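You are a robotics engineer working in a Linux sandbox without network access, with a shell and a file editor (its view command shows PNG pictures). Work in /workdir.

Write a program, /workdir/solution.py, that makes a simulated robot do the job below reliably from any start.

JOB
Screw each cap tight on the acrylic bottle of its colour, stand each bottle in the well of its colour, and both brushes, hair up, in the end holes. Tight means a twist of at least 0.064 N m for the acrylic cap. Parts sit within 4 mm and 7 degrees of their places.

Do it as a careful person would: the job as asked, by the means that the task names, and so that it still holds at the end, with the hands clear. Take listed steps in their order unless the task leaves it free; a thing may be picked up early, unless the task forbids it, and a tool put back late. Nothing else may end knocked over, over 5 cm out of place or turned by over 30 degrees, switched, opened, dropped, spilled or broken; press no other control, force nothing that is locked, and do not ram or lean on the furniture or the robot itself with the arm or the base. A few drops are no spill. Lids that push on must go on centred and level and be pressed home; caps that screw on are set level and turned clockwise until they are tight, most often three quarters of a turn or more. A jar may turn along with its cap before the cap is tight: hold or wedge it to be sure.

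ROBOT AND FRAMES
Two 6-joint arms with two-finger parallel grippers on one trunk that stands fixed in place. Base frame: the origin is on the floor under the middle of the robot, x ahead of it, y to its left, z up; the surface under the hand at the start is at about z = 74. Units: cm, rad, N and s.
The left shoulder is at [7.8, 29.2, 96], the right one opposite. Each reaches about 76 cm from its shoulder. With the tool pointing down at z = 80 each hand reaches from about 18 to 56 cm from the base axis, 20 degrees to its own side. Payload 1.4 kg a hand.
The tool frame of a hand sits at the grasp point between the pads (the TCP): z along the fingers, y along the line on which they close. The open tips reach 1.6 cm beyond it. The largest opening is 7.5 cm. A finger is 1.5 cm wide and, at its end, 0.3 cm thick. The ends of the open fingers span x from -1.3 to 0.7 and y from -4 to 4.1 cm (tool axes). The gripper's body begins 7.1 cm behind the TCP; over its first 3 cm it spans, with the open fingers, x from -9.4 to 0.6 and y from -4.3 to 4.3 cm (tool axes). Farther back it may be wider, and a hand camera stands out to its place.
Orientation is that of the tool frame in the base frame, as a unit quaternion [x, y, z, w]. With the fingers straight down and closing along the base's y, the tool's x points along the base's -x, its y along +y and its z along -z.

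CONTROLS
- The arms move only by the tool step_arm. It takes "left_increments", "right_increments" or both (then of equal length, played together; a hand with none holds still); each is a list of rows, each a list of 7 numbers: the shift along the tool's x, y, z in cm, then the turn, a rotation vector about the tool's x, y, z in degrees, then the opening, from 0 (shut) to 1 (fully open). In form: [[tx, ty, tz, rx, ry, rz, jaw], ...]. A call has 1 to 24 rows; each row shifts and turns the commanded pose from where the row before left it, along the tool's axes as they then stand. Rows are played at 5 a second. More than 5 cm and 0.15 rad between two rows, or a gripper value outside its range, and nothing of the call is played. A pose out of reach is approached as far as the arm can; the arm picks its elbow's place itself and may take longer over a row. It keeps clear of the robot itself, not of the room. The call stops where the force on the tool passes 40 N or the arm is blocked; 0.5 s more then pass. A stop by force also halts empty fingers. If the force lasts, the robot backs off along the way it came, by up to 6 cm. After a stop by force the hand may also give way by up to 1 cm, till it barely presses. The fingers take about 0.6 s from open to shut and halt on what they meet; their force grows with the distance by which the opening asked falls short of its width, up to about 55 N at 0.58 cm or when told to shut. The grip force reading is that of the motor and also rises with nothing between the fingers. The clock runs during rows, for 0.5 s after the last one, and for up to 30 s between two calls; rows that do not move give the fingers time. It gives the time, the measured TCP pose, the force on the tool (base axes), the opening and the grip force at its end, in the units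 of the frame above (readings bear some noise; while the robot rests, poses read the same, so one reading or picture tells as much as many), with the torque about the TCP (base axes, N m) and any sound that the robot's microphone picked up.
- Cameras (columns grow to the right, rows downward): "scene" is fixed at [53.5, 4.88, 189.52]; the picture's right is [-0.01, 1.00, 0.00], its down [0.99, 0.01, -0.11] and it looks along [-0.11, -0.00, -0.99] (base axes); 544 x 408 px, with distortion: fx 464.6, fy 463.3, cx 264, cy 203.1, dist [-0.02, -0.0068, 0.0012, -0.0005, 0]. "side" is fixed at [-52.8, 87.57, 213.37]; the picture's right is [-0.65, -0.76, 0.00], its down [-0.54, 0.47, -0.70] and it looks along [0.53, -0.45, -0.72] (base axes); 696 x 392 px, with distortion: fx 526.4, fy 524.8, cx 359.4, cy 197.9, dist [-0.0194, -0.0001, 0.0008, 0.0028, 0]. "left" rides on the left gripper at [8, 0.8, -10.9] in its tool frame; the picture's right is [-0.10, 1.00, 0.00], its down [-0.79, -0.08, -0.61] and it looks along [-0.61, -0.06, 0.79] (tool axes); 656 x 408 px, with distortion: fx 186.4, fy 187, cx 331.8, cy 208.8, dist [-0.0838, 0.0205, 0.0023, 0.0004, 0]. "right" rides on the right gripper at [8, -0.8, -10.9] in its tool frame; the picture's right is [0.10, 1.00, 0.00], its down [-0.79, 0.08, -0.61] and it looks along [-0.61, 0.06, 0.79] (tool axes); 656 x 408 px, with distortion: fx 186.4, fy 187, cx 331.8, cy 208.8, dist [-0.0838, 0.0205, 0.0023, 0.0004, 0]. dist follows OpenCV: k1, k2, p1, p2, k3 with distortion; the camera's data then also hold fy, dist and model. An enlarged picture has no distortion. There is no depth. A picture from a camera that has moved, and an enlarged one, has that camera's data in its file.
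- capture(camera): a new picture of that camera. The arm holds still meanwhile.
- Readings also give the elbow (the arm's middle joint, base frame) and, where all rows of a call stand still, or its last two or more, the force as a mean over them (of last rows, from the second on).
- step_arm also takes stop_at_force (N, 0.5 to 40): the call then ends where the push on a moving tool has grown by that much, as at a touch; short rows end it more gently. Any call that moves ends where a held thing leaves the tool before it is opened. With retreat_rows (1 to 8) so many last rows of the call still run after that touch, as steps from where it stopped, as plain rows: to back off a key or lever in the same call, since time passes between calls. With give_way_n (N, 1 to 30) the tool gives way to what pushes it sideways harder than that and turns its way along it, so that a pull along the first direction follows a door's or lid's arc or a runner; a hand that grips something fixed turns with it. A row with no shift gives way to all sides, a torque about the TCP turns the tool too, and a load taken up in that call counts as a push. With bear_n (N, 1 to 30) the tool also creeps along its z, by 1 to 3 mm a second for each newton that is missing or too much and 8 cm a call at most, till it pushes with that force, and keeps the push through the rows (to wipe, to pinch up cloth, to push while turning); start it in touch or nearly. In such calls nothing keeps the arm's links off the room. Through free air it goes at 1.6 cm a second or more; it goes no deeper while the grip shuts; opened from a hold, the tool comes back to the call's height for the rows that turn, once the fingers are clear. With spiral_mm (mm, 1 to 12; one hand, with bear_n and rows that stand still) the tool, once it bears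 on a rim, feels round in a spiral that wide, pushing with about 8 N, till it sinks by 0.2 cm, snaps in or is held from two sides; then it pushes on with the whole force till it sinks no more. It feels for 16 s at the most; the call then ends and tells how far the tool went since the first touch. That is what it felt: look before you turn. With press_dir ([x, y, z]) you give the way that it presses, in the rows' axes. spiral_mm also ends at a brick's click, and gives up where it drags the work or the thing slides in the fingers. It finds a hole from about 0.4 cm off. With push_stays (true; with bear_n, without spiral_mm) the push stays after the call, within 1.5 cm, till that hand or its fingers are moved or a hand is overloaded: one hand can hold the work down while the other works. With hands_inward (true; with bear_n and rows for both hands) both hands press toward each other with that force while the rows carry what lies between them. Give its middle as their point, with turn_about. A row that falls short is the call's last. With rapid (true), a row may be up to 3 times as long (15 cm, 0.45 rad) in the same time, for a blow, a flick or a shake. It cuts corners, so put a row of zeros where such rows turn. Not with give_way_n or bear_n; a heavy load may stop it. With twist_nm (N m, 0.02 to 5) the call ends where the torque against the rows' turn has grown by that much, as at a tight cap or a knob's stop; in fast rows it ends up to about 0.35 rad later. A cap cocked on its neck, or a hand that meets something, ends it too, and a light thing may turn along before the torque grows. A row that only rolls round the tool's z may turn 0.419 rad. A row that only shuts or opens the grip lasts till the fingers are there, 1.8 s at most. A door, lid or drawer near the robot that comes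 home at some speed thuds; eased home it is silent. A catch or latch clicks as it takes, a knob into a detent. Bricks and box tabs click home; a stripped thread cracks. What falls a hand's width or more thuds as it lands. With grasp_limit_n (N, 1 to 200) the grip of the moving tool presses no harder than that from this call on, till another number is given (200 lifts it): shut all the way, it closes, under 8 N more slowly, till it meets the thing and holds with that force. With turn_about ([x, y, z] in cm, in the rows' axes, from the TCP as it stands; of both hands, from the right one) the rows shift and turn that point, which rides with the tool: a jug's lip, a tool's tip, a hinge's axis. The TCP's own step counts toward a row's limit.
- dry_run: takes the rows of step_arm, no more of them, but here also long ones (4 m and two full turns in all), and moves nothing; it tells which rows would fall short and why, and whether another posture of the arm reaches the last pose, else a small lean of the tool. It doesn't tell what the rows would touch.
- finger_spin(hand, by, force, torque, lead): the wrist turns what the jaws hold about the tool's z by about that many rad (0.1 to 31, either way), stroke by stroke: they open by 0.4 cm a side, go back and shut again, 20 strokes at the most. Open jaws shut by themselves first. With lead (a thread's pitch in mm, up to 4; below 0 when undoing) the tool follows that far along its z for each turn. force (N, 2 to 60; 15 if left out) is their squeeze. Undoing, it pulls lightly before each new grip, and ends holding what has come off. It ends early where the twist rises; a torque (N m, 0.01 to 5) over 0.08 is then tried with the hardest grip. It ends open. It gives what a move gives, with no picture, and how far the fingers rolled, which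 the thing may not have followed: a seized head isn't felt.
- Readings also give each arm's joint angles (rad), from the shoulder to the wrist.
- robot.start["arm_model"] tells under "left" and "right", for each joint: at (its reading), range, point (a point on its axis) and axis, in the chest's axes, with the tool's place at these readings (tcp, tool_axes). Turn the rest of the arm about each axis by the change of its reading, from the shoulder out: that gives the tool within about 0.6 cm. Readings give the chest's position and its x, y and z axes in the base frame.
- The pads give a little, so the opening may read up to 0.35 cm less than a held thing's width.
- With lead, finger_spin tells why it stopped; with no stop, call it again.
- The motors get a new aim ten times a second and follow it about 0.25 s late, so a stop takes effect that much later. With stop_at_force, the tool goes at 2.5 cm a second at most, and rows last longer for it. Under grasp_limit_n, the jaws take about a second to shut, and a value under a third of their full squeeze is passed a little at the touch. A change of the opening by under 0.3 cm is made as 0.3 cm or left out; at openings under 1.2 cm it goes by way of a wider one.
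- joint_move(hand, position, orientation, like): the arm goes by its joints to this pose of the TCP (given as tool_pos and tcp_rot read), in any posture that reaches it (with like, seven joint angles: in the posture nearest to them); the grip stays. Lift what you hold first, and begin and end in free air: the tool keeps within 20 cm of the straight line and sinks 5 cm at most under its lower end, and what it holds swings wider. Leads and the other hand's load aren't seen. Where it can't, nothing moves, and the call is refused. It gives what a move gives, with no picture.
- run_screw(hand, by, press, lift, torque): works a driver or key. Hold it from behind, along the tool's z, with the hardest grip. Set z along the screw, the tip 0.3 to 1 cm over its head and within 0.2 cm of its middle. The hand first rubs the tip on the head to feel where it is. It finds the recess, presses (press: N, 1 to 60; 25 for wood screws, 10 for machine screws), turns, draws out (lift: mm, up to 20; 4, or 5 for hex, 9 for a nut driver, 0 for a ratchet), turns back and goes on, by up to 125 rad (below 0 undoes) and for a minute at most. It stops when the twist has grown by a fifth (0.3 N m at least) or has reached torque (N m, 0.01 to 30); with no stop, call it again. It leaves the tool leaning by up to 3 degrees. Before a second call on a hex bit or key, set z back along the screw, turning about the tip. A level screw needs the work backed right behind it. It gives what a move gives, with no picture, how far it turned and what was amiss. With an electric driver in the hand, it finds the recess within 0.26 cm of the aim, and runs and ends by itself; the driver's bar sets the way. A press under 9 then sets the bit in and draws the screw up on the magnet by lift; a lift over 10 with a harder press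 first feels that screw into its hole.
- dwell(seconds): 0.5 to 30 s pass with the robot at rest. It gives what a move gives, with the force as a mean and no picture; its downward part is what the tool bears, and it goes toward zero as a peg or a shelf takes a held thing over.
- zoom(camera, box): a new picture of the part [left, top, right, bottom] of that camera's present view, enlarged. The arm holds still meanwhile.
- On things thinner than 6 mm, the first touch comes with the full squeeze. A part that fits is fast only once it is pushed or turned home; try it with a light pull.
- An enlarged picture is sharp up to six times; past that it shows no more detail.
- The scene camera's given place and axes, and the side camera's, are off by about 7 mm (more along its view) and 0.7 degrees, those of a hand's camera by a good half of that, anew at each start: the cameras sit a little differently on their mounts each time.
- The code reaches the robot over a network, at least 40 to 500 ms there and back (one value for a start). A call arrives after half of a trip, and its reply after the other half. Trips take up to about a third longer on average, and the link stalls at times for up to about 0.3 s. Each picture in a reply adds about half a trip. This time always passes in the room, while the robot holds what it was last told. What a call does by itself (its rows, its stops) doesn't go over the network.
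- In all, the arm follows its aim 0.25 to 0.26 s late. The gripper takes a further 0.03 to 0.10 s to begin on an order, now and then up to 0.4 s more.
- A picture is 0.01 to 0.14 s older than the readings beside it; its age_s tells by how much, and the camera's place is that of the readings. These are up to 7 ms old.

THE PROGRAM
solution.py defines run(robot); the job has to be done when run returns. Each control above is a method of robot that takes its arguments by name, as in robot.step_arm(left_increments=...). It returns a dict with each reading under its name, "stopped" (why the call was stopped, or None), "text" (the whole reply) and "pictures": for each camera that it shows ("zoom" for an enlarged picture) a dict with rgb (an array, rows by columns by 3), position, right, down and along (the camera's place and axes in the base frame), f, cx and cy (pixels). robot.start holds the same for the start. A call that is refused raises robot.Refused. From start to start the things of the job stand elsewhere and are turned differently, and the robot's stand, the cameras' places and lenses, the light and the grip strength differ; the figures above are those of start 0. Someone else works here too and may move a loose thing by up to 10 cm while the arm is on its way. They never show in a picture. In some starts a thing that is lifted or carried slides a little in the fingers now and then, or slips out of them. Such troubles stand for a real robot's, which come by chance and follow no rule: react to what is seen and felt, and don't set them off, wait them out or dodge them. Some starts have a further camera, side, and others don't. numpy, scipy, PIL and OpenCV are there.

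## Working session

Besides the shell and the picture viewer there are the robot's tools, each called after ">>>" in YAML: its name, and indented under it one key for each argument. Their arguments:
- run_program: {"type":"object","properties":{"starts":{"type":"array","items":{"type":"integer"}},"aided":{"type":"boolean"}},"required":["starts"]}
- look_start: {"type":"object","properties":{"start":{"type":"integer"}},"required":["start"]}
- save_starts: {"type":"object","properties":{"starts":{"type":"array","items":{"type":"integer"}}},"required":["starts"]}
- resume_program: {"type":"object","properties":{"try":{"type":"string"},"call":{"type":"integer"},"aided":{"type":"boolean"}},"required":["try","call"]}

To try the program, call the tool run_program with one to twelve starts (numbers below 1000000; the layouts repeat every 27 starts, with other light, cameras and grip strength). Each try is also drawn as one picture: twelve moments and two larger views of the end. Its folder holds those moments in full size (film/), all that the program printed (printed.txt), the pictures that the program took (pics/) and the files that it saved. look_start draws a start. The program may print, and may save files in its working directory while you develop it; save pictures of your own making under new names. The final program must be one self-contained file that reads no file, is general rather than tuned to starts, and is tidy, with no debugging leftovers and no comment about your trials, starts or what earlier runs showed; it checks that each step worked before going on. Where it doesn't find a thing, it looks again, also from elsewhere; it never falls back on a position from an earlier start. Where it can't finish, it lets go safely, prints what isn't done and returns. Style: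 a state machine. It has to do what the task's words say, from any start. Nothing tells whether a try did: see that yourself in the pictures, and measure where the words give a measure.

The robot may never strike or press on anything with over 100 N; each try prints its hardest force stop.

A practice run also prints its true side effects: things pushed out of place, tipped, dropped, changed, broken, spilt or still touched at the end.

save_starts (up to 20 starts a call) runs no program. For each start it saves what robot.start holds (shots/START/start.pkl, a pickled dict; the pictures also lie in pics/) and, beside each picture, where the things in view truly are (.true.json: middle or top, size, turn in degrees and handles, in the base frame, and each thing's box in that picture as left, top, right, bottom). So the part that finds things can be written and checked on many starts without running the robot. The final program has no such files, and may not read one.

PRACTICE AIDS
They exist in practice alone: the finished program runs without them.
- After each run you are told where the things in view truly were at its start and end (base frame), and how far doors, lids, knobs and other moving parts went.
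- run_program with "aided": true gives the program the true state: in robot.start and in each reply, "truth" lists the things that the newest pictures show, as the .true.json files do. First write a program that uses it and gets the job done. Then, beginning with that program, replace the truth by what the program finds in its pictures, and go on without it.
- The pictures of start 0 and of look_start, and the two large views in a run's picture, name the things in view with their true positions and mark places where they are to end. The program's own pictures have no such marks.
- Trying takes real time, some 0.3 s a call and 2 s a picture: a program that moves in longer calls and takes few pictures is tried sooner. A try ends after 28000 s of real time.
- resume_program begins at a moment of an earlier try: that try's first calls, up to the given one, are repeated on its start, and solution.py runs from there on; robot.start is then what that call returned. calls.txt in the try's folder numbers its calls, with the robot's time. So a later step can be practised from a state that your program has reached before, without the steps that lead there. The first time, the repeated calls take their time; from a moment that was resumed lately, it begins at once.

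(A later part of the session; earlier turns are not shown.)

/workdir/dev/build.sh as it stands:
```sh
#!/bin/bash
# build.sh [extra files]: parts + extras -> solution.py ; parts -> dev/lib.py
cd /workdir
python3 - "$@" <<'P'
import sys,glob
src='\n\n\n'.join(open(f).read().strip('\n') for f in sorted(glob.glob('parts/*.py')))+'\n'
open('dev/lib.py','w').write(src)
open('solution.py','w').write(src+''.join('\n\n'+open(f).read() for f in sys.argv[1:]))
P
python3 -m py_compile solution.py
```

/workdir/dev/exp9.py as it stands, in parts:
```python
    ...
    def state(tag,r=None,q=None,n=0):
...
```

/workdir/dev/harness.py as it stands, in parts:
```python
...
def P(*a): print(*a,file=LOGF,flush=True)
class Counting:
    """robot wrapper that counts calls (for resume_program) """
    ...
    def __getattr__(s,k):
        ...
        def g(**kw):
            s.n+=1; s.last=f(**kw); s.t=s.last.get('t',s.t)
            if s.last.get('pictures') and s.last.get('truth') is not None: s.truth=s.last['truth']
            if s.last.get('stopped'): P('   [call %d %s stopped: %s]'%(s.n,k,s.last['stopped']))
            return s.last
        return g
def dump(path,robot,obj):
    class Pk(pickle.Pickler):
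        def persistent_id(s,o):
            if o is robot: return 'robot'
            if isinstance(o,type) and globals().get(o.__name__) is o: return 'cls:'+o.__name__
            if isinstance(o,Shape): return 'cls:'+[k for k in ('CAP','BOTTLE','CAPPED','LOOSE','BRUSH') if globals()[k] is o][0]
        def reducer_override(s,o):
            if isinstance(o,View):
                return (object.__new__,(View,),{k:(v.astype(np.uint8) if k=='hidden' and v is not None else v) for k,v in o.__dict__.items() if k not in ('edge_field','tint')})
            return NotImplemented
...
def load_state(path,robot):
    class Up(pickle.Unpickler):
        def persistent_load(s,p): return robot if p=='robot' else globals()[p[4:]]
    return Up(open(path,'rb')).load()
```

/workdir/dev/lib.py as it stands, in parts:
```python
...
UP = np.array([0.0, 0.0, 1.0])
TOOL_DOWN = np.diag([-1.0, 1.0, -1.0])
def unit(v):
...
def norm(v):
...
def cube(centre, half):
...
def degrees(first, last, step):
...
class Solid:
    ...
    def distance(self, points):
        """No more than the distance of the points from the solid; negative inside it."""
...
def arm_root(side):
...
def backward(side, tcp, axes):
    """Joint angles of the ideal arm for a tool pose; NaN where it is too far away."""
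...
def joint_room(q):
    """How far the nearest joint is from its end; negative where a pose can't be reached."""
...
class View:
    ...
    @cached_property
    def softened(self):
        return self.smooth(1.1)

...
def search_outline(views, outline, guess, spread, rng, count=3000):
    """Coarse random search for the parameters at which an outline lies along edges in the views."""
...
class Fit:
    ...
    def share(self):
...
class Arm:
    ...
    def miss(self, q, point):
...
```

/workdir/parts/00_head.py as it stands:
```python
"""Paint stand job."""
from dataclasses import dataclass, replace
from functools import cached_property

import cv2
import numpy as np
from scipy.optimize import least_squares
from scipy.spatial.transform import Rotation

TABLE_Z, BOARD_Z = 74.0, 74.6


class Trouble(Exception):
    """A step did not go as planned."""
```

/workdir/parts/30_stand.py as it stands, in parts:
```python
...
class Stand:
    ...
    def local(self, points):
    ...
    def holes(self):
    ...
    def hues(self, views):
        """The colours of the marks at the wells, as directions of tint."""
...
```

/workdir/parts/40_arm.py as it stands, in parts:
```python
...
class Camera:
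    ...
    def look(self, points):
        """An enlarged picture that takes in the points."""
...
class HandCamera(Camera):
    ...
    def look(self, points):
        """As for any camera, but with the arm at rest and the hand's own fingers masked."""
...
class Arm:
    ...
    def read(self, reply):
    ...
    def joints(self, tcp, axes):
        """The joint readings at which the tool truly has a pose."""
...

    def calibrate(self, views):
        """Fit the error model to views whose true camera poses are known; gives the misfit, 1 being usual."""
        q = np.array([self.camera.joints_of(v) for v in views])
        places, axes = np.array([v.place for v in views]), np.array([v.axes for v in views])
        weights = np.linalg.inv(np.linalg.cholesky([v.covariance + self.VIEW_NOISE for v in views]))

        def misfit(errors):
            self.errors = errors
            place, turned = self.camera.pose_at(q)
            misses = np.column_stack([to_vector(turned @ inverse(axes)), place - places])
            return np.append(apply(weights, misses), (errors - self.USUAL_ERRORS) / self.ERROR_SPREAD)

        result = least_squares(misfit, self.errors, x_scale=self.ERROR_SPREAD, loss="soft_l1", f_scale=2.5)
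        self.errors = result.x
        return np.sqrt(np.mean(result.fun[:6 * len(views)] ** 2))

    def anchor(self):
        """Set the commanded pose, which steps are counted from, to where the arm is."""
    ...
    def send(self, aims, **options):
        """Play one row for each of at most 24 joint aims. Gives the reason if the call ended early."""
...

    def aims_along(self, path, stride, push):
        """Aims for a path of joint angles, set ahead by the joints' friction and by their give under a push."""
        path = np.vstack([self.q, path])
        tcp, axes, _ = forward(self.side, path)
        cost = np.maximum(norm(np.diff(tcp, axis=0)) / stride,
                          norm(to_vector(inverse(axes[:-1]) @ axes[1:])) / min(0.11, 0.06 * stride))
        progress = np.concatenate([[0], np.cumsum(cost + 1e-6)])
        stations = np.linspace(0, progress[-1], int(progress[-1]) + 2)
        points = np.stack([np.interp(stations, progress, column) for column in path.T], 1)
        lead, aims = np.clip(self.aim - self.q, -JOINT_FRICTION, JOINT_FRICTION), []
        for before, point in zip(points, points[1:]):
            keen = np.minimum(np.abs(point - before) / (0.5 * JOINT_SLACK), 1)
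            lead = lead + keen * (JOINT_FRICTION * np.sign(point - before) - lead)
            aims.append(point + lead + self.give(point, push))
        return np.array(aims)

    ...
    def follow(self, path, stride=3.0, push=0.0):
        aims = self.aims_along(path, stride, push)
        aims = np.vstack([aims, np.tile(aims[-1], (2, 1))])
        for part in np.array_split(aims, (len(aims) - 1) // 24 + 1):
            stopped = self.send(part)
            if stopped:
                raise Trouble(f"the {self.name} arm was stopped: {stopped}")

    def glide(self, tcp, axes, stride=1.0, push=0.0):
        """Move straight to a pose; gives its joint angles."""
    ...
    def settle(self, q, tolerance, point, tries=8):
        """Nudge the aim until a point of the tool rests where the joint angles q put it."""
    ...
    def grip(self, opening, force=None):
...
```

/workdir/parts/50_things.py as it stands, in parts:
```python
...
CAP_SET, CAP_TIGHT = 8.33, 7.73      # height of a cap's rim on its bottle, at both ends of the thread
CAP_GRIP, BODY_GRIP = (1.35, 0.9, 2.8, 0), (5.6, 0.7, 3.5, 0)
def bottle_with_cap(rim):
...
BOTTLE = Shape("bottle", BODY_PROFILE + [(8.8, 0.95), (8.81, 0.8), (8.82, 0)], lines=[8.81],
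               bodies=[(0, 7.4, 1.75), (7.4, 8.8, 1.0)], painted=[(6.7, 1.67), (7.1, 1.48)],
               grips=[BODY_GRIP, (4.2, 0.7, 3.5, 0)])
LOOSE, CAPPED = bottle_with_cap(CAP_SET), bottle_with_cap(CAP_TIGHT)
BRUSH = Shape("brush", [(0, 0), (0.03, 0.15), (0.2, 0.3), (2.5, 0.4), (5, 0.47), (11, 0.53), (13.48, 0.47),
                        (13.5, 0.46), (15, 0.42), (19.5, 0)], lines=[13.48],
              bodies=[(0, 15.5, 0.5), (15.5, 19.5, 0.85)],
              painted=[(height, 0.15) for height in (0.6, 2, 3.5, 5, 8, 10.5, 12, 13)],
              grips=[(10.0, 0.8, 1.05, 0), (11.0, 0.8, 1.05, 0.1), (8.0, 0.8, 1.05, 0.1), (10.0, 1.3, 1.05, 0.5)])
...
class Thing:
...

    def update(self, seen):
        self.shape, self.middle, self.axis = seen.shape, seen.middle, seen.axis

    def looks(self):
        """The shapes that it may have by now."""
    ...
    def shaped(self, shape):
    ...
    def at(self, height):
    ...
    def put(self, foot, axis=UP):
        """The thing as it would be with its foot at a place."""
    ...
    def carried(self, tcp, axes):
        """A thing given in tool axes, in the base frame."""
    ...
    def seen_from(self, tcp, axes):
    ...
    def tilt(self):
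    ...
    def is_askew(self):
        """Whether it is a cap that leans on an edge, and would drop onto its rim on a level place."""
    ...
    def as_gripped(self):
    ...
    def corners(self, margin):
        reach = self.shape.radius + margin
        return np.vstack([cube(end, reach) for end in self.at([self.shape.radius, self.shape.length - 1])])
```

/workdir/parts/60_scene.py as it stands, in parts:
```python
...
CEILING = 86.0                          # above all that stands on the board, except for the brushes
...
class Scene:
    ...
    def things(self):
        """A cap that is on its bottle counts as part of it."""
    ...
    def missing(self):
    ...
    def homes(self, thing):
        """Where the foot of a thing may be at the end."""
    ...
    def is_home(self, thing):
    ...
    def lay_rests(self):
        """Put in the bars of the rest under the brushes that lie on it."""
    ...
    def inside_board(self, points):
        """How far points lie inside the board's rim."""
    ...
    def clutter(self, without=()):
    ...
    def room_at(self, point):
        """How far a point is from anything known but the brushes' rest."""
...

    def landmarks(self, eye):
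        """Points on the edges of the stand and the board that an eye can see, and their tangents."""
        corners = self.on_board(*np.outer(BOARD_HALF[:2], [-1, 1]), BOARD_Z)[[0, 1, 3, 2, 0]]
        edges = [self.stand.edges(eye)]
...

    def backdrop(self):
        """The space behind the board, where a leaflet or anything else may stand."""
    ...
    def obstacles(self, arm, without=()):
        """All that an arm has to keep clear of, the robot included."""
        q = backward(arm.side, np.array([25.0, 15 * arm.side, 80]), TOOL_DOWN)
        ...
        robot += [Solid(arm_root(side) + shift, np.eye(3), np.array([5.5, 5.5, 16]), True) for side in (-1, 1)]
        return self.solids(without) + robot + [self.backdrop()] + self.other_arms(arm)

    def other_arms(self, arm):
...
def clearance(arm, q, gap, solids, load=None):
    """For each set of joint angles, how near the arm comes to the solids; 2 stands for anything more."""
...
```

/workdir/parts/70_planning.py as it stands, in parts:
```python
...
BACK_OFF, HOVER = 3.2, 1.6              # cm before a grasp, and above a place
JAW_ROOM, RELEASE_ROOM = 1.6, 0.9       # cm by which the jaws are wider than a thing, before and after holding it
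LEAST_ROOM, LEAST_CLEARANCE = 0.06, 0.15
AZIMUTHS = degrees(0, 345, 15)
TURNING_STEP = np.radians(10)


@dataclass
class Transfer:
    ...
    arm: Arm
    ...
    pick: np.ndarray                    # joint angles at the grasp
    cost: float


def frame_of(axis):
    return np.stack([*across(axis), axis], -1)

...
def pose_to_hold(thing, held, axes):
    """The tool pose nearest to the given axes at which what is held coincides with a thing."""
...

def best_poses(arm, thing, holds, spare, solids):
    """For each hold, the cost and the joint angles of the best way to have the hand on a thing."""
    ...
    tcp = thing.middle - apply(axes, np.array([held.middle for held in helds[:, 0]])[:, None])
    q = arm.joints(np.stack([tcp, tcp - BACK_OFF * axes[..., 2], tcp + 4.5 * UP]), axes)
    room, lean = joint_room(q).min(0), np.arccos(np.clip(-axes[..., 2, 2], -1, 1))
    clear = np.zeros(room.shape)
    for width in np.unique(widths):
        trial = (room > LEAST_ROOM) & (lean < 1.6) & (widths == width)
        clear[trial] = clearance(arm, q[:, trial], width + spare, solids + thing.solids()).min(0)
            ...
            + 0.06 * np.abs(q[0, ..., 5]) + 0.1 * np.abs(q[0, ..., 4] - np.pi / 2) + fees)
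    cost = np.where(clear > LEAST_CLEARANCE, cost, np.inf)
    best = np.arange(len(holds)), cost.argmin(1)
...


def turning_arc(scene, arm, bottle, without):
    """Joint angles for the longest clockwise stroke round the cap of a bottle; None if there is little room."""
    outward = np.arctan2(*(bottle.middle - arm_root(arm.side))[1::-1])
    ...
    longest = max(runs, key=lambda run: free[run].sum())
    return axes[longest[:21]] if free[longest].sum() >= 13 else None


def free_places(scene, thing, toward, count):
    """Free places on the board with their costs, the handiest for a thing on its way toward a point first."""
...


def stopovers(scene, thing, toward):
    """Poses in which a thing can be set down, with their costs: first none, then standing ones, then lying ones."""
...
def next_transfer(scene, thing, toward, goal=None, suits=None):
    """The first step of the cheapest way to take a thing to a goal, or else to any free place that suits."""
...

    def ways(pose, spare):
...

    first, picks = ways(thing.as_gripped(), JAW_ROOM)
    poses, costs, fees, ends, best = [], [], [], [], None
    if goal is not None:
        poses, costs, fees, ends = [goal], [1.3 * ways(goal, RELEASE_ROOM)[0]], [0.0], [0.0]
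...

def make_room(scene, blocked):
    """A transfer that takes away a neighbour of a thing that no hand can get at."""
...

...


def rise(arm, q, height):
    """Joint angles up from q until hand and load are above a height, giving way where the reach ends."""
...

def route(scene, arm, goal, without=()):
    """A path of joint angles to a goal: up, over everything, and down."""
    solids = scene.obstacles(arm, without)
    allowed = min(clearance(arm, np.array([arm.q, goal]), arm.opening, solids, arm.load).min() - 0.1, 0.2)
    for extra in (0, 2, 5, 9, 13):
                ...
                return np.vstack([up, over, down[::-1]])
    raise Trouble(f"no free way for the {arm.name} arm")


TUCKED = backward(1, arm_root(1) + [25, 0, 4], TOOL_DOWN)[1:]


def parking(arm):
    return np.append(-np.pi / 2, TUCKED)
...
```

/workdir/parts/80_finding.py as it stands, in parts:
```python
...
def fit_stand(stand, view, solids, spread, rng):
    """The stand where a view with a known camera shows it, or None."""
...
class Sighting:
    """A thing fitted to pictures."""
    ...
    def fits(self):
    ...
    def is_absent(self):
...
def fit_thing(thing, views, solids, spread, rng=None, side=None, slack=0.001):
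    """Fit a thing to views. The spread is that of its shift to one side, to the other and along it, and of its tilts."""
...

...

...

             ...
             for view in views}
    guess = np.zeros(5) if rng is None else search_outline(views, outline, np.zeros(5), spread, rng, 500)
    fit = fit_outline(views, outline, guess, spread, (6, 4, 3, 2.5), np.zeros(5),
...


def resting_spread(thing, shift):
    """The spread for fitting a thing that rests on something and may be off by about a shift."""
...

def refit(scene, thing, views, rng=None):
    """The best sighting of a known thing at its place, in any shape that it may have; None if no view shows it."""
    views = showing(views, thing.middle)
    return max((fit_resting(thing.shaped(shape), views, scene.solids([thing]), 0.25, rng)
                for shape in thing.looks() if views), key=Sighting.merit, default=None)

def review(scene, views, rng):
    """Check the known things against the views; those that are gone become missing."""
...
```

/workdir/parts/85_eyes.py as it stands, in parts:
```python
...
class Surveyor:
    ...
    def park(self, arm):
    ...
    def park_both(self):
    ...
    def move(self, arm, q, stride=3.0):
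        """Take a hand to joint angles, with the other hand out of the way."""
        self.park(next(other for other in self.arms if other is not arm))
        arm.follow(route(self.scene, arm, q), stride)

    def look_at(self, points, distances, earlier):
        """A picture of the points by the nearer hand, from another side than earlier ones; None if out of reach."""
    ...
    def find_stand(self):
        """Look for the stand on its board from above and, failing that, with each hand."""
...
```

```bash
cd /workdir && python3 - <<'P'
s=open('parts/60_scene.py').read()
s=s.replace('''        """All that an arm has to keep clear of, the robot included."""''','''        """All that an arm has to keep clear of while the other one is parked."""''')
s=s.replace(" + [self.backdrop()] + self.other_arms(arm)"," + [self.backdrop()]")
s=s.replace('''    def landmarks(self, eye):''','''    def depth_of(self, goal):
        """How far the foot of a thing at a goal lies below the rim of a well, a hole or a neck."""
        return next(rise for rise in np.arange(0, 20, 0.05) if self.room_at(goal.at(0) + (rise + 0.02) * UP) > 0)

    def landmarks(self, eye):''')
open('parts/60_scene.py','w').write(s)

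s=open('parts/70_planning.py').read()
s=s.replace('''    cost: float


def frame_of''','''    cost: float
    onto: Thing = None                  # the bottle, if the goal is on its neck


def frame_of''')
s=s.replace("def best_poses(arm, thing, holds, spare, solids):","def best_poses(arm, thing, holds, spare, solids, strictness=1.0):")
s=s.replace('''    q = arm.joints(np.stack([tcp, tcp - BACK_OFF * axes[..., 2], tcp + 4.5 * UP]), axes)
''','''    q = arm.joints(np.stack([tcp, tcp - BACK_OFF * axes[..., 2], tcp + 4.5 * UP, tcp + 8 * UP]), axes)
    if thing.shape is not BRUSH or thing.tilt() > 0.5:
        q[3] = np.where(joint_room(q[3])[..., None] > joint_room(q[2])[..., None].clip(0, 0.3), q[3], q[2])
''')
s=s.replace("trial = (room > LEAST_ROOM) &","trial = (room > strictness * LEAST_ROOM) &").replace("np.where(clear > LEAST_CLEARANCE, cost","np.where(clear > strictness * LEAST_CLEARANCE, cost")
s=s.replace("axes[longest[:21]] if","axes[longest[max(len(longest) // 2 - 9, 0):][:18]] if")
s=s.replace('''def turning_arc(scene, arm, bottle, without):
    """Joint angles for the longest clockwise stroke round the cap of a bottle; None if there is little room."""''','''def turning_arc(scene, arm, bottle, without):
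    """Tool axes along a clockwise stroke round the cap of a bottle; None if there is little room for one."""''')
s=s.replace('''def free_places(''','''def turners(scene, bottle, without):
    """The arms that can turn the cap of a bottle where it stands, each with its stroke, the best first."""
    if bottle.tilt() > 0.1 or scene.inside_board(bottle.middle) < 2.2:
        return []
    arcs = [(arm, turning_arc(scene, arm, bottle, without)) for arm in scene.arms]
    return sorted([(arm, arc) for arm, arc in arcs if arc is not None],
                  key=lambda option: 0.1 * abs(norm(bottle.middle - arm_root(option[0].side)) - 36) - len(option[1]))


def free_places(''')
s=s.replace('''    first, picks = ways(thing.as_gripped(), JAW_ROOM)
''','''    first, picks = ways(thing.as_gripped(), JAW_ROOM)
    first = first + np.random.default_rng(thing.failures).uniform(0, 0.4 * thing.failures, len(first))
''')
s=s.replace('''def make_room(''','''def handiest(scene, arm, goals):
    """Of some goals with their costs, the best for what a hand holds, and the joint angles there."""
    solids, hold = scene.obstacles(arm), [(arm.load, arm.gap, 0.0)]
    options = [(*best_poses(arm, goal, hold, RELEASE_ROOM, solids, 0.3), goal, fee) for goal, fee in goals]
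    cost, q, goal, _ = min(options, key=lambda option: option[0][0] + option[3])
    if np.isinf(cost[0]):
        raise Trouble(f"the {arm.name} hand can't set down the {goal.shape.name} as it holds it")
    return goal, q[0]


def make_room(''')
s=s.replace("def route(scene, arm, goal, without=()):","def route(scene, arm, goal):").replace("    solids = scene.obstacles(arm, without)\n    allowed","    solids = scene.obstacles(arm) + scene.other_arms(arm)\n    allowed")
s=s.replace('''

TUCKED = backward(1, arm_root(1) + [25, 0, 4], TOOL_DOWN)[1:]
''','').replace('''TURNING_STEP = np.radians(10)
''','''TURNING_STEP = np.radians(10)
TUCKED = backward(1, arm_root(1) + [25, 0, 4], TOOL_DOWN)[1:]
''').replace('''for the {arm.name} arm")

def parking''','''for the {arm.name} arm")


def parking''')
open('parts/70_planning.py','w').write(s)

s=open('parts/85_eyes.py').read()
s=s.replace("        self.park(next(other for other in self.arms if other is not arm))\n        q, eyes","        q, eyes").replace("            self.park(next(other for other in self.arms if other is not arm))\n            q, eyes","            q, eyes")
open('parts/85_eyes.py','w').write(s)

s=open('parts/40_arm.py').read()
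s=s.replace("def aims_along(self, path, stride, push):","def aims_along(self, path, stride, turn, push):").replace("/ min(0.11, 0.06 * stride))","/ turn)").replace("aims = self.aims_along(path, stride, push)","aims = self.aims_along(path, stride, min(0.11, 0.06 * stride), push)")
open('parts/40_arm.py','w').write(s)

s=open('parts/50_things.py').read()
s=s.replace("self.at([self.shape.radius, self.shape.length - 1])","self.at([self.shape.radius, min(self.shape.length - 1, 14)])")
s=s.replace('''    def update(self, seen):''','''    def __str__(self):
        return "a brush" if self.shape is BRUSH else f"the {self.shape.name} of well {self.paint + 1}"

    def update(self, seen):''')
open('parts/50_things.py','w').write(s)

s=open('parts/80_finding.py').read()
s=s.replace("def refit(scene, thing, views, rng=None):","def refit(scene, thing, views, rng=None, screens=()):").replace("views, scene.solids([thing]), 0.25, rng)","views, scene.solids([thing]) + list(screens), 0.25, rng)")
s=s.replace("search_outline(views, outline, np.zeros(5), spread, rng, 500)","search_outline(views, outline, np.zeros(5), spread, rng, 750)")
open('parts/80_finding.py','w').write(s)
P
sed -n '/^def calibrate/,+3p;/def calibrate/,+12p' parts/85_eyes.py | head -20
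cat > parts/90_hands.py <<'P'
# ------------------------------------------------------------------ skills

GRIP_FORCE, HARDEST_GRIP = 22, 200      # N
SEATING_PUSH, TURNING_PUSH = 7, 26      # N; the second keeps a bottle from turning along with its cap
TWIST, FINAL_TWIST = 0.08, 0.10         # N m at which a stroke ends
PITCH = 0.3                             # cm that a cap sinks in one turn
TCP = np.zeros(3)


class Worker(Surveyor):
    """Takes things, sets them down and turns caps, checking each step by camera and by feel."""

    def come_over(self, arm, q, place):
        """Take a hand high above joint angles, and check that the things round a place are still there."""
        way = rise(arm, q, CEILING)
        if way is None:
            raise Trouble(f"the {arm.name} arm can't come down there")
        self.move(arm, way[-1])
        view = arm.camera.look(np.vstack([cube(place, 11), cube(arm.pose()[0], 3)]))
        for thing in self.scene.things():
            if thing.middle is not None and norm(thing.middle - place) < 24:
                sighting = refit(self.scene, thing, [view], self.rng, arm.load_solids())
                if sighting and sighting.is_absent():
                    thing.middle = None
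                    raise Trouble(f"{thing} is no longer where it was")
        return view

    def inspect(self, arm, thing, view=None, shapes=None):
        """Measure a resting thing from close by."""
        view = view or arm.camera.look(thing.corners(1))
        solids = self.scene.solids([thing]) + arm.load_solids()
        for shift in (0.25, 0.8):
            sighting = max((fit_thing(thing.shaped(shape), [view], solids, resting_spread(thing, shift), self.rng)
                            for shape in shapes or thing.looks()), key=Sighting.merit)
            if sighting.fits():
                return thing.update(sighting.thing)
        thing.middle = None
        raise Trouble(f"{thing} is not to be seen where it should be")

    def inspect_load(self, arm, view):
        """Measure how a thing lies in the fingers; gives how far its ends have slid."""
        before, pose = arm.load, arm.pose()
        sightings = [fit_thing(before.carried(*pose), [view], [], spread, self.rng, pose[1][:, 1])
                     for spread in ((0.06, 0.1, 0.1, 0.008, 0.015), (0.1, 0.5, 0.6, 0.02, 0.2))]
        best = sightings[int(sightings[1].fit.count() > 1.15 * sightings[0].fit.count())]
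        if not best.fits():
            raise Trouble(f"{before} is not to be seen in the fingers")
        arm.load = best.thing.seen_from(*pose)
        return norm(arm.load.at([0, before.shape.length]) - before.at([0, before.shape.length])).max()

    def approach(self, arm, tcp, axes, thing, width):
        """Bring the open jaws to just short of a grasp."""
        q = arm.joints(tcp - BACK_OFF * axes[:, 2], axes)
        self.come_over(arm, q, thing.middle)
        arm.grip(width + JAW_ROOM, GRIP_FORCE)
        self.move(arm, q, 2.0)

    def close_on(self, arm, tcp, axes, thing, width, force):
        arm.settle(arm.glide(tcp, axes, 0.8), 0.09, TCP)
        arm.grip(0, force)
        if abs(arm.gap + 0.1 - width) > 0.4:
            raise Trouble(f"the fingers have missed {thing}")

    def pick(self, transfer):
        arm, thing = transfer.arm, transfer.thing
        tcp, axes = arm.pose(transfer.pick)
        self.approach(arm, tcp, axes, thing, transfer.width)
        for _ in range(3):
            self.inspect(arm, thing)
            planned, (tcp, axes) = tcp, pose_to_hold(thing.as_gripped(), transfer.held, axes)
            if clearance(arm, arm.joints(tcp, axes), arm.gap, self.scene.obstacles(arm, [thing])) < -0.15:
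                raise Trouble(f"there is no room for the fingers at {thing}")
            if norm(tcp - planned) < 0.35:
                break
            arm.glide(tcp - BACK_OFF * axes[:, 2], axes)
        self.close_on(arm, tcp, axes, thing, transfer.width, GRIP_FORCE)
        held = thing.seen_from(*arm.pose())
        arm.load = replace(held, middle=held.middle * [1, 0, 1], axis=unit(held.axis * [1, 0, 1]))
        thing.middle = None

    def bring(self, arm, goals):
        """Carry the load to a little above the handiest of some goals; gives that goal."""
        for _ in range(4):
            goal, q = handiest(self.scene, arm, goals)
            tcp, axes = arm.pose(q)
            above = arm.joints(tcp + (self.scene.depth_of(goal) + HOVER) * UP, axes)
            if self.inspect_load(arm, self.come_over(arm, above, goal.middle)) < 0.5:
                self.move(arm, above, 2.0)
                return goal
        raise Trouble(f"{arm.load} keeps sliding in the fingers")

    def line_up(self, arm, goal, onto, height):
        """Measure the load and its goal in one picture until one hangs over the other; gives the tool's goal."""
        scene = self.scene
        for _ in range(4):
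            load = arm.load.carried(*arm.pose())
            target = onto.corners(0.5) if onto else cube(goal.at(scene.depth_of(goal)), 5 * scene.is_home(goal))
            view, seen = arm.camera.look(np.vstack([load.corners(0.8), target])), goal
            self.inspect_load(arm, view)
            if onto:
                self.inspect(arm, onto, view, [BOTTLE])
                seen = goal.put(onto.at(CAP_SET))
            elif scene.is_home(goal):
                stand = fit_stand(scene.stand, view, scene.clutter() + arm.load_solids(), 0.25, self.rng)
                if stand is None:
                    raise Trouble("the stand is not to be seen where it should be")
                seen = goal.put(stand.at(scene.stand.local(goal.at(0))))
            tcp, axes = pose_to_hold(seen, arm.load, arm.pose()[1])
            if norm((arm.load.carried(*arm.pose()).at(0) - seen.at(0))[:2]) < 0.4:
                return tcp, axes
            arm.settle(arm.glide(tcp + height * UP, axes), 0.15, arm.load.at(0))
        raise Trouble(f"{arm.load} can't be lined up with its place")

    def lower(self, arm, goal, onto):
        """Take the load down to its goal; if it meets a rim, lift it and line it up anew."""
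        depth = self.scene.depth_of(goal)
        stages = [(0, 0), (0, SEATING_PUSH)] if onto else [(depth - 0.9, 0)] * (depth > 1) + [(-0.12, 0)]
        for _ in range(4):
            tcp, axes = self.line_up(arm, goal, onto, depth + HOVER)
            arm.settle(arm.glide(tcp + (depth + 0.35) * UP, axes, 0.6), 0.07 if depth else 0.2, arm.load.at(0))
            for height, push in stages:
                arm.glide(tcp + height * UP, axes, 0.4, push)
                lag = arm.pose()[0][2] - tcp[2] - height
                if lag > (0.15 if push else 0.5):
                    break
            else:
                return
            arm.glide(tcp + (depth + HOVER) * UP, axes)
        raise Trouble(f"{arm.load} doesn't go into its place")

    def let_go(self, arm):
        """Open the fingers a little and draw them back."""
        tcp, axes = arm.pose()
        arm.load = None
        arm.grip(arm.gap + RELEASE_ROOM)
        arm.glide(tcp - BACK_OFF * axes[:, 2], axes)

    def place(self, arm, thing, goals, onto=None):
        goal = self.bring(arm, goals)
        if onto:
            onto.capping = True
        self.lower(arm, goal, onto)
        if onto:
            onto.update(onto.shaped(LOOSE))
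        else:
            thing.update(goal)
        self.let_go(arm)
        self.inspect(arm, onto or thing)

    def stroke(self, arm, tcp, arc, push, twist):
        """Press the gripped cap down and turn it along an arc; gives the angle and whether the twist ended it."""
        sinking = np.outer(np.arange(len(arc)) * TURNING_STEP * PITCH / (2 * np.pi), UP)
        path = arm.joints(tcp - sinking, arc)
        arm.follow(path[:1], push=push)
        start = arm.q[5]
        stopped = arm.send(arm.aims_along(path, 1.0, 0.127, push), twist_nm=twist)
        if stopped and "torque" not in stopped:
            raise Trouble(f"the {arm.name} arm was stopped: {stopped}")
        angle = abs(arm.q[5] - start)
        if not stopped:
            arm.follow(path[-1:])
        arm.grip(CAP_GRIP[2] + JAW_ROOM)
        if stopped:
            arm.anchor()
        arm.follow(arm.joints(tcp, arc[min(int(angle / TURNING_STEP), len(arc) - 1)::-1]))
        return angle, bool(stopped)

    def tighten(self, bottle, arm, arc):
        """Turn a cap stroke by stroke until it is down on its bottle and withstands the twist twice running."""
        height, depth, width, _ = CAP_GRIP
        rim, was_stopped = CAP_SET if bottle.shape is LOOSE else CAP_TIGHT, False
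        self.approach(arm, bottle.at(rim + height + depth), arc[0], bottle, width)
        for count in range(14):
            self.inspect(arm, bottle, shapes=[bottle_with_cap(rim)])
            bottle.update(bottle.shaped(LOOSE))
            tcp = bottle.at(rim + height + depth)
            self.close_on(arm, tcp, arc[0], bottle, width, HARDEST_GRIP)
            angle, stopped = self.stroke(arm, tcp, arc, TURNING_PUSH, FINAL_TWIST if was_stopped else TWIST)
            rim = max(rim - angle * PITCH / (2 * np.pi), CAP_TIGHT)
            if stopped and was_stopped and angle < 0.3:
                break
            was_stopped = stopped
        else:
            raise Trouble(f"the cap on {bottle} doesn't come tight")
        arm.glide(tcp + BACK_OFF * UP, arc[0])
        self.inspect(arm, bottle, shapes=[CAPPED, bottle_with_cap(CAP_TIGHT + 0.3), LOOSE])
        if bottle.shape is not CAPPED:
            bottle.update(bottle.shaped(LOOSE))
            raise Trouble(f"the cap on {bottle} has stuck before it is down")
        bottle.capping = False
P
cat > parts/95_job.py <<'P'
# ----------------------------------------------------------- state machine

MOST_FAILURES, MOST_STEPS, MOST_SEARCHES = 5, 240, 3


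class State(Enum):
    START, SURVEY, CHOOSE, PICK, PLACE, TIGHTEN, RECOVER, VERIFY, FINISH, DONE = range(10)


class Job:
    """Each state is a method of the same name that gives the next state."""

    def __init__(self, robot):
        self.robot, self.worker = robot, Worker(robot)
        self.scene, self.state = self.worker.scene, State.START
        self.calibrated, self.early_views = [], []
        self.transfer, self.origin, self.turning, self.subject = None, None, None, None
        self.searches = 0                   # surveys since anything was last moved
        self.setbacks = 0                   # troubles since a step last went well

    def run(self):
        for step in range(MOST_STEPS + 2):
            if step == MOST_STEPS or self.setbacks > 2 * MOST_FAILURES:
                self.state = State.FINISH
            try:
                self.state = getattr(self, self.state.name.lower())()
            except (Trouble, self.robot.Refused) as trouble:
                print(f"{self.state.name}: {trouble}")
                self.setbacks += 1
                if self.subject:
                    self.subject.failures += 1
                self.state, self.subject = State.DONE if self.state is State.FINISH else State.RECOVER, None
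            if self.state is State.DONE:
                break
        for line in self.undone() or ["All caps are tight, and all bottles and brushes stand in their places."]:
            print(line)

    def start(self):
        worker = self.worker
        for arm in worker.arms:
            arm.anchor()
        worker.park_both()
        self.scene.stand = self.scene.board = None
        worker.find_stand()
        for arm in worker.arms[::-1]:
            worker.calibrate(arm)
        self.early_views = [view for views in worker.located.values() for view in views]
        self.scene.hues = self.scene.stand.hues(self.early_views)
        return State.SURVEY

    def survey(self):
        self.searches += 1
        views, self.early_views = self.early_views, []
        self.worker.survey(views)
        self.scene.lay_rests()
        return State.SURVEY if self.scene.missing() and self.searches < MOST_SEARCHES else State.CHOOSE

    def choose(self):
        """Caps come first, then the wells, then the brushes; what can't be done now is passed over."""
        scene, self.subject = self.scene, None
        usable = [thing for thing in scene.things() if thing.middle is not None and thing.failures < MOST_FAILURES]
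        for bottle in usable:
            if bottle.capping and bottle.shape is not BOTTLE:
                self.turning = next(iter(turners(scene, bottle, [bottle])), None)
                if self.turning:
                    self.subject = bottle
                    return State.TIGHTEN
        bottles = [bottle for bottle in scene.bottles if bottle in usable]
        pairs = [(bottle, scene.caps[bottle.paint]) for bottle in bottles
                 if bottle.shape is BOTTLE and scene.caps[bottle.paint] in usable or bottle.shape is not BOTTLE and bottle.capping]
        homeless = [thing for thing in usable if len(scene.homes(thing)) and not thing.capping and not scene.is_home(thing)]
        for plan, cases in ((toward_capping, pairs), (toward_home, [(t,) for t in homeless if t.shape is not BRUSH]),
                            (toward_home, [(t,) for t in homeless if t.shape is BRUSH])):
            for transfer in chain((plan(scene, *case) for case in cases),
                                  (make_room(scene, thing) for case in cases for thing in case if thing in usable)):
                if transfer:
                    self.transfer, self.subject, self.origin = transfer, transfer.thing, replace(transfer.thing)
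                    return State.PICK
        return State.VERIFY

    def pick(self):
        self.searches = 0
        self.worker.pick(self.transfer)
        return State.PLACE

    def place(self):
        transfer = self.transfer
        self.worker.place(transfer.arm, transfer.thing, [(transfer.goal, 0.0)], transfer.onto)
        self.setbacks = 0
        return State.CHOOSE

    def tighten(self):
        self.searches = 0
        self.worker.tighten(self.subject, *self.turning)
        self.setbacks = 0
        return State.CHOOSE

    def recover(self):
        self.free_hands()
        return State.START if self.scene.hues is None else State.SURVEY

    def free_hands(self):
        """Set down what a hand still holds, and take the open fingers away from whatever they are at."""
        worker = self.worker
        for arm in worker.arms:
            if arm.parked:
                continue
            arm.anchor()
            if arm.load is not None and arm.gap > 0.5 and self.setbacks < 3:
                origin = self.origin
                places = [option for options in stopovers(self.scene, origin, origin.middle) for option in options]
                worker.place(arm, self.transfer.thing, places + [(origin, 0.0)] * (not origin.is_askew()))
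            elif arm.opening == 0:
                worker.let_go(arm)

    def verify(self):
        views, stand = [], self.scene.stand
        self.subject = None
        for y in (-10, 10, 0):
            views += filter(None, [self.worker.look_at(cube(stand.at([0, y, 7]), 10), (27, 34), views)])
        review(self.scene, views, self.worker.rng)
        return State.SURVEY if self.undone() and self.searches < MOST_SEARCHES else State.FINISH

    def finish(self):
        self.free_hands()
        self.worker.park_both()
        return State.DONE

    def undone(self):
        scene = self.scene
        lines = [f"Not done: the cap on {bottle} is not tight." for bottle in scene.bottles
                 if bottle.shape is not CAPPED or bottle.capping]
        return lines + [f"Not done: {thing} is not in its place." for thing in scene.bottles + scene.brushes
                        if not scene.is_home(thing)]


def run(robot):
    Job(robot).run()
P
python3 - <<'P'
s=open('/workdir/parts/70_planning.py').read()
s=s.replace('''def handiest(''','''def toward_capping(scene, bottle, cap):
    """The next transfer on the way to having a cap on its bottle, at a place where it can be turned."""
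    def turnable(pose):
        return bool(turners(scene, pose, [bottle, cap]))

    if not turnable(bottle):
        return next_transfer(scene, bottle, bottle.middle if cap.middle is None else cap.middle, suits=turnable)
    if cap.is_askew():
        return next_transfer(scene, cap, bottle.middle, suits=lambda pose: True)
    goal = cap.put(bottle.at(CAP_SET))
    transfer = next_transfer(scene, cap, bottle.middle, goal)
    return transfer and replace(transfer, onto=bottle if transfer.goal is goal else None)


def toward_home(scene, thing):
    """The next transfer on the way to a bottle's well, or to the handier of the free holes."""
    free = [foot for foot in scene.homes(thing)
            if all(solid.distance(foot + 7.5 * UP) > 0 for solid in scene.clutter([thing]))]
    transfers = [next_transfer(scene, thing, foot, thing.put(foot)) for foot in free]
    return min(filter(None, transfers), key=lambda transfer: transfer.cost, default=None)


def handiest(''')
open('/workdir/parts/70_planning.py','w').write(s)
s=open('/workdir/parts/40_arm.py').read()
s=s.replace('''    def calibrate(self, views):''','''    def load_solids(self):
        return [] if self.load is None else self.load.carried(*self.pose()).solids()

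    def calibrate(self, views):''')
open('/workdir/parts/40_arm.py','w').write(s)
s=open('/workdir/parts/00_head.py').read()
s=s.replace("from functools import cached_property\n","from enum import Enum\nfrom functools import cached_property\nfrom itertools import chain\n")
open('/workdir/parts/00_head.py','w').write(s)
P
dev/build.sh; cat runs/018_start2/calls.txt | head -12; python3 -c "
import json;print(json.load(open('/workdir/shots/0/pics/000_scene.true.json')))" | cut -c1-1500; cat dev/truth.py
```

```text
    def calibrate(self, arm):
        """Learn an arm's errors from pictures of the stand in many postures."""
        stand, postures = self.scene.stand, []
        views = self.located[arm] = []
        arm.errors = arm.USUAL_ERRORS
        for _ in range(16):
            target = stand.at([0, self.rng.uniform(-4, 4), DECK_HEIGHT])
            q, eyes = viewpoints(self.scene, arm, target, (21, 30), 0.6, self.rng)
            q = q[stand.local(eyes)[:, 0] < 4]
            if not len(q):
                continue
            apart = norm((q[:, None] - postures) * [2, 1, 1, 1, 1.5, 0.7]).min(1) if postures else -norm(q - q.mean(0))
            postures.append(q[apart.argmax()])
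1 0.8 s joint_move
2 1.6 s joint_move
3 5.7 s step_arm
4 9.9 s step_arm
5 10.0 s zoom
6 11.6 s zoom
7 12.4 s zoom
8 13.0 s zoom
9 13.2 s zoom
10 13.3 s zoom
11 13.5 s zoom
12 13.7 s zoom
{'time_s': 0.0, 'things': [{'name': 'acrylic bottle', 'centre': [39.0, -31.0, 79.0], 'size': [3.5, 3.5, 8.8], 'yaw': 178.0, 'tilt': 0, 'foot_top_z': [74.6, 83.4], 'box': [108, 181, 131, 199]}, {'name': 'acrylic bottle', 'centre': [55.5, 17.2, 79.0], 'size': [3.5, 3.5, 8.8], 'yaw': -157.0, 'tilt': 0, 'foot_top_z': [74.6, 83.4], 'box': [313, 253, 330, 269]}, {'name': 'acrylic bottle', 'centre': [32.7, -36.3, 79.0], 'size': [3.5, 3.5, 8.8], 'yaw': 143.0, 'tilt': 0, 'foot_top_z': [74.6, 83.4], 'box': [87, 155, 111, 174]}, {'name': 'acrylic bottle', 'centre': [39.6, 49.9, 75.7], 'size': [3.5, 3.5, 8.8], 'yaw': 176.0, 'tilt': 90, 'foot_top_z': [73.5, 77.8], 'box': [434, 187, 474, 203]}, {'name': 'acrylic bottle', 'centre': [47.3, 35.9, 79.0], 'size': [3.5, 3.5, 8.8], 'yaw': 0.0, 'tilt': 0, 'foot_top_z': [74.6, 83.4], 'box': [390, 217, 412, 234]}, {'name': 'shader brush', 'centre': [31.0, 3.3, 76.3], 'size': [1.1, 1.8, 19.5], 'yaw': -1.0, 'tilt': 90, 'foot_top_z': [75.4, 77.1], 'box': [234, 157, 303, 162]}, {'name': 'shader brush', 'centre': [35.8, 3.3, 76.3], 'size': [1.1, 1.8, 19.5], 'yaw': -1.0, 'tilt': 90, 'foot_top_z': [75.4, 77.1], 'box': [223, 175, 303, 182]}, {'name': 'acrylic cap', 'centre': [60.1, 22.9, 75.5], 'size': [2.8, 2.8, 2.1], 'yaw': 9.0, 'tilt': 22, 'foot_top_z': [73.9, 77.0], 'box': [338, 273, 351, 286]}, {'name': 'acrylic cap', 'centre': [34.0, -20.2, 75.6], 'size': [2.8, 2.8, 2.1], 'yaw': 165.0, 'tilt': 0, 'foot_top_z': [74.6, 76.7], 'box': [161, 165, 174, 178]
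import json,glob,numpy as np
def truth(s):
    out=[]
    for f in sorted(glob.glob(f'/workdir/shots/{s}/pics/*.true.json')):
        for t in json.load(open(f))['things']:
            if not any(o['name']==t['name'] and np.allclose(o['centre'],t['centre'],atol=.15) for o in out): out.append(t)
    return out
if __name__=='__main__':
  for s in range(30):
    T=truth(s)
    print('==',s)
    for n in ['acrylic bottle','acrylic cap','shader brush','paint stand','painting board']:
        print('  ',n[-6:],' '.join('(%g,%g,%g%s%s)'%(*t['centre'],(' y%g'%t['yaw']) if (t['tilt'] or n[:3]!='acr') else '',(' T%g'%t['tilt']) if t['tilt'] else '') for t in T if t['name']==n))
    o=[t for t in T if t['name'] not in ['acrylic bottle','acrylic cap','shader brush','paint stand','painting board']]
    if o: print(o)
```

```bash
cd /workdir && ls runs/018_start2 runs/018_start2/pics | head -30; du -sh runs; df -h . | tail -1
cat > dev/trace.py <<'P'
RESUME=None
#RESUME
_T0=time.process_time(); REC=[]
def _truth_of(thing,scene):
    """nearest true thing of that kind, in my frame"""
    R=_R[0]; st=[t for t in R.truth if t['name']=='paint stand']
    if st: _R[1]=Stand(*st[0]['centre'][:2],np.radians(st[0]['yaw']+90))
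    if _R[1] is None or scene.stand is None: return None
    name={'cap':'acrylic cap','bottle':'acrylic bottle','brush':'shader brush'}[thing.shape.name]
    ref=thing.at(4.4) if name=='acrylic bottle' else thing.middle
    C=[(scene.stand.at(_R[1].local(np.array(t['centre']))),t) for t in R.truth if t['name']==name]
    if not C: return None
    c,t=min(C,key=lambda x:norm(x[0]-ref)); return ref-c,t
def _err(thing,scene):
    x=_truth_of(thing,scene)
    return '' if x is None else 'err %s tilt %.1f/%s'%(x[0],np.degrees(thing.tilt()),x[1]['tilt'])
def _near(name,p):
    C=[t for t in _R[0].truth if t['name']==name]
    if not C or _R[1] is None: return None
    p=_R[1].at(_J[0].scene.stand.local(p)); t=min(C,key=lambda t:norm(t['centre']-p)); return t['centre'],t['yaw'],t['tilt']
_R=[None,None]; _J=[None]
def wrap(cls,name,before=None,after=None):
    f=getattr(cls,name) if isinstance(cls,type) else globals()[name]
    def g(*a,**k):
        if before: before(*a,**k)
        r=f(*a,**k)
        if after: after(r,*a,**k)
        return r
    if isinstance(cls,type): setattr(cls,name,g)
    else: globals()[name]=g
def slim(v):
    w=object.__new__(View); w.__dict__.update({k:x for k,x in v.__dict__.items() if k not in('rgb','hidden','edge_field','tint','softened')}); return w
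def _look(view,cam,points):
    view.call=_R[0].n
    if isinstance(cam,HandCamera): view.hand=(cam.arm.pose(),cam.arm.gap)
wrap(Camera,'look',after=_look)
_deep=[0]
def _fit(r,thing,views,solids,spread,rng=None,side=None,slack=0.001):
    if _J[0].state.name not in('SURVEY','VERIFY'):
        REC.append(dict(thing=replace(thing),views=[slim(v) for v in views],solids=solids,spread=spread,side=side,slack=slack,out=r.thing,share=r.fit.share(),truth=_truth_of(r.thing,_J[0].scene)))
        if slack<.01: P('      fit #%d %s L%.2f sp %.2f share %.2f n %d paint %.2f d %s %s'%(views[0].call,thing.shape.name,thing.shape.length,spread[1],r.fit.share(),r.fit.count(),r.painted,r.thing.middle-thing.middle,_err(r.thing,_J[0].scene)))
        elif r.is_absent(): P('      ABSENT #%d %s share %.2f n %d paint %.2f'%(views[0].call,thing,r.fit.share(),r.fit.count(),r.painted))
wrap(None,'fit_thing',after=_fit)
wrap(None,'fit_stand',after=lambda r,stand,view,*a: P('      stand #%d'%view.call,r and (r.origin-stand.origin,round(np.degrees(r.yaw-stand.yaw),2))))
wrap(Arm,'settle',after=lambda r,a,q,tol,pt: P('      settle %.2f/%.2f n%d'%(a.miss(q,pt),tol,_R[0].n)))
wrap(Arm,'calibrate',after=lambda r,a,v: len(v)>=8 and P('   cal',a.name,len(v),'%.2f'%r,np.degrees(a.errors[:6]),a.errors[6:9],np.degrees(a.errors[9:14]),a.errors[14:17]))
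def _glide(r,a,tcp,axes,stride=1.0,push=0.0):
    if stride==0.4: P('      down push %d: off %s F %s'%(push,a.pose()[0]-tcp,a.force))
wrap(Arm,'glide',after=_glide)
wrap(Worker,'close_on',after=lambda r,w,a,tcp,axes,th,width,f: P('      closed gap %.2f off %s'%(a.gap,a.pose()[0]-tcp)))
wrap(Worker,'inspect_load',after=lambda r,w,a,v: P('    load',a.load.middle,a.load.axis,'slid %.2f'%r))
wrap(Worker,'stroke',after=lambda r,w,a,tcp,arc,push,tw: P('    stroke %.0f of %d stopped %s'%(np.degrees(r[0]),10*len(arc)-10,r[1]),_near('acrylic cap',tcp),_near('acrylic bottle',tcp)))
def _placed(r,w,arm,thing,goals,onto=None):
    t=onto or thing
    P('    placed',t,t.at(0),'home' if w.scene.is_home(t) else '',_near({'cap':'acrylic cap','bottle':'acrylic bottle','brush':'shader brush'}[thing.shape.name],t.middle),onto and _near('acrylic bottle',t.middle))
wrap(Worker,'place',after=_placed)
def _survey(r,job):
    for t in job.scene.things(): P('     ',t,t.shape.length,'MISSING' if t.middle is None else (t.middle,_err(t,job.scene)))
wrap(Job,'survey',after=_survey)
def _desc(t):
    tcp,ax=t.arm.pose(t.pick)
    return '%s %s cost %.2f lean %.0f held %.0f from %s -> %s %s%s'%(t.thing,t.arm.name,t.cost,np.degrees(np.arccos(-ax[2,2])),np.degrees(np.arctan2(t.held.axis[0],-t.held.axis[2])),t.thing.middle,t.goal.at(0),'LYING' if t.goal.tilt()>1 else '','ONTO' if t.onto else '')
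def _state(name):
    f=getattr(Job,name)
    def g(job):
        R=_R[0]
        if name in('choose','survey') and job.scene.hues is not None: dump('ck_%d.pkl'%R.n,R,job)
        P('%s call %d t %.0f cpu %.0f'%(name.upper(),R.n,R.t,time.process_time()-_T0),_desc(job.transfer) if name=='pick' else job.subject if name=='tighten' else '')
        try: return f(job)
        except Exception as e:
            P('  !!! %r'%e, '' if isinstance(e,Trouble) else traceback.format_exc()); raise
    setattr(Job,name,g)
for _n in 'start survey choose pick place tighten recover verify finish'.split(): _state(_n)
def run(robot):
    R=_R[0]=Counting(robot,RESUME[1] if RESUME else 0)
    _J[0]=load_state('/workdir/runs/%s/ck_%d.pkl'%RESUME,R) if RESUME else Job(R)
    if RESUME: _J[0].early_views=[]
    try: _J[0].run()
    finally:
        dump('rec.pkl',R,REC); print('calls',R.n,'t',R.t,'cpu %.0f'%(time.process_time()-_T0))
P
python3 - <<'P'
s=open('/workdir/dev/harness.py').read()
s=s.replace("            return s.last\n","            if s.last.get('sound'): P('   [call %d sound: %s]'%(s.n,s.last['sound']))\n            return s.last\n")
s=s.replace("if isinstance(o,Shape): return 'cls:'+[k for k in ('CAP','BOTTLE','CAPPED','LOOSE','BRUSH') if globals()[k] is o][0]","if isinstance(o,State): return 'state:'+o.name\n            if isinstance(o,Shape): return next(('cls:'+k for k in ('CAP','BOTTLE','CAPPED','LOOSE','BRUSH') if globals()[k] is o),None)")
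s=s.replace("{k:(v.astype(np.uint8) if k=='hidden' and v is not None else v) for k,v in o.__dict__.items() if k not in ('edge_field','tint')}","{k:(None if k=='hidden' else v) for k,v in o.__dict__.items() if k not in ('edge_field','tint','softened','rgb')}")
s=s.replace("return robot if p=='robot' else globals()[p[4:]]","return robot if p=='robot' else State[p[6:]] if p[:6]=='state:' else globals()[p[4:]]")
open('/workdir/dev/harness.py','w').write(s)
P
dev/build.sh dev/harness.py dev/trace.py; grep -n "sound" runs/*/printed.txt | head -3; python3 -c "
import pickle;d=pickle.load(open('/workdir/shots/0/start.pkl','rb'));print(list(d))"
```

```text
runs/018_start2:
calls.txt
film
film.png
log.txt
pics
printed.txt
solution.py
survey.pkl

runs/018_start2/pics:
000_left.json
000_left.png
000_right.json
000_right.png
000_scene.json
000_scene.png
000_side.json
000_side.png
006_zoom.json
006_zoom.png
007_zoom.json
007_zoom.png
009_zoom.json
009_zoom.png
010_zoom.json
010_zoom.png
011_zoom.json
011_zoom.png
012_zoom.json
1.1G	runs
/dev/vda        252G  3.2G   79G   4% /
['stopped', 'text', 't', 'left_tool_pos', 'left_tcp_rot', 'left_ft_force', 'left_moment', 'left_finger_gap', 'left_gripper_force', 'left_joint angles', 'left_elbow', 'right_tool_pos', 'right_tcp_rot', 'right_ft_force', 'right_moment', 'right_finger_gap', 'right_gripper_force', 'right_joint angles', 'right_elbow', 'chest position', 'chest axes', 'pictures', 'arm_model']
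```

```bash
cd /workdir && python3 - <<'P'
s=open('/workdir/dev/harness.py').read()
s=s.replace("            if s.last.get('sound'): P('   [call %d sound: %s]'%(s.n,s.last['sound']))\n","            odd={k:v for k,v in s.last.items() if not k.startswith(('left_','right_','chest')) and k not in ('stopped','text','t','pictures','truth')}\n            if odd and k!='zoom': P('   [call %d %s]'%(s.n,str(odd)[:300]))\n")
open('/workdir/dev/harness.py','w').write(s)
P
dev/build.sh dev/harness.py dev/trace.py
```

```text
(no output)
```

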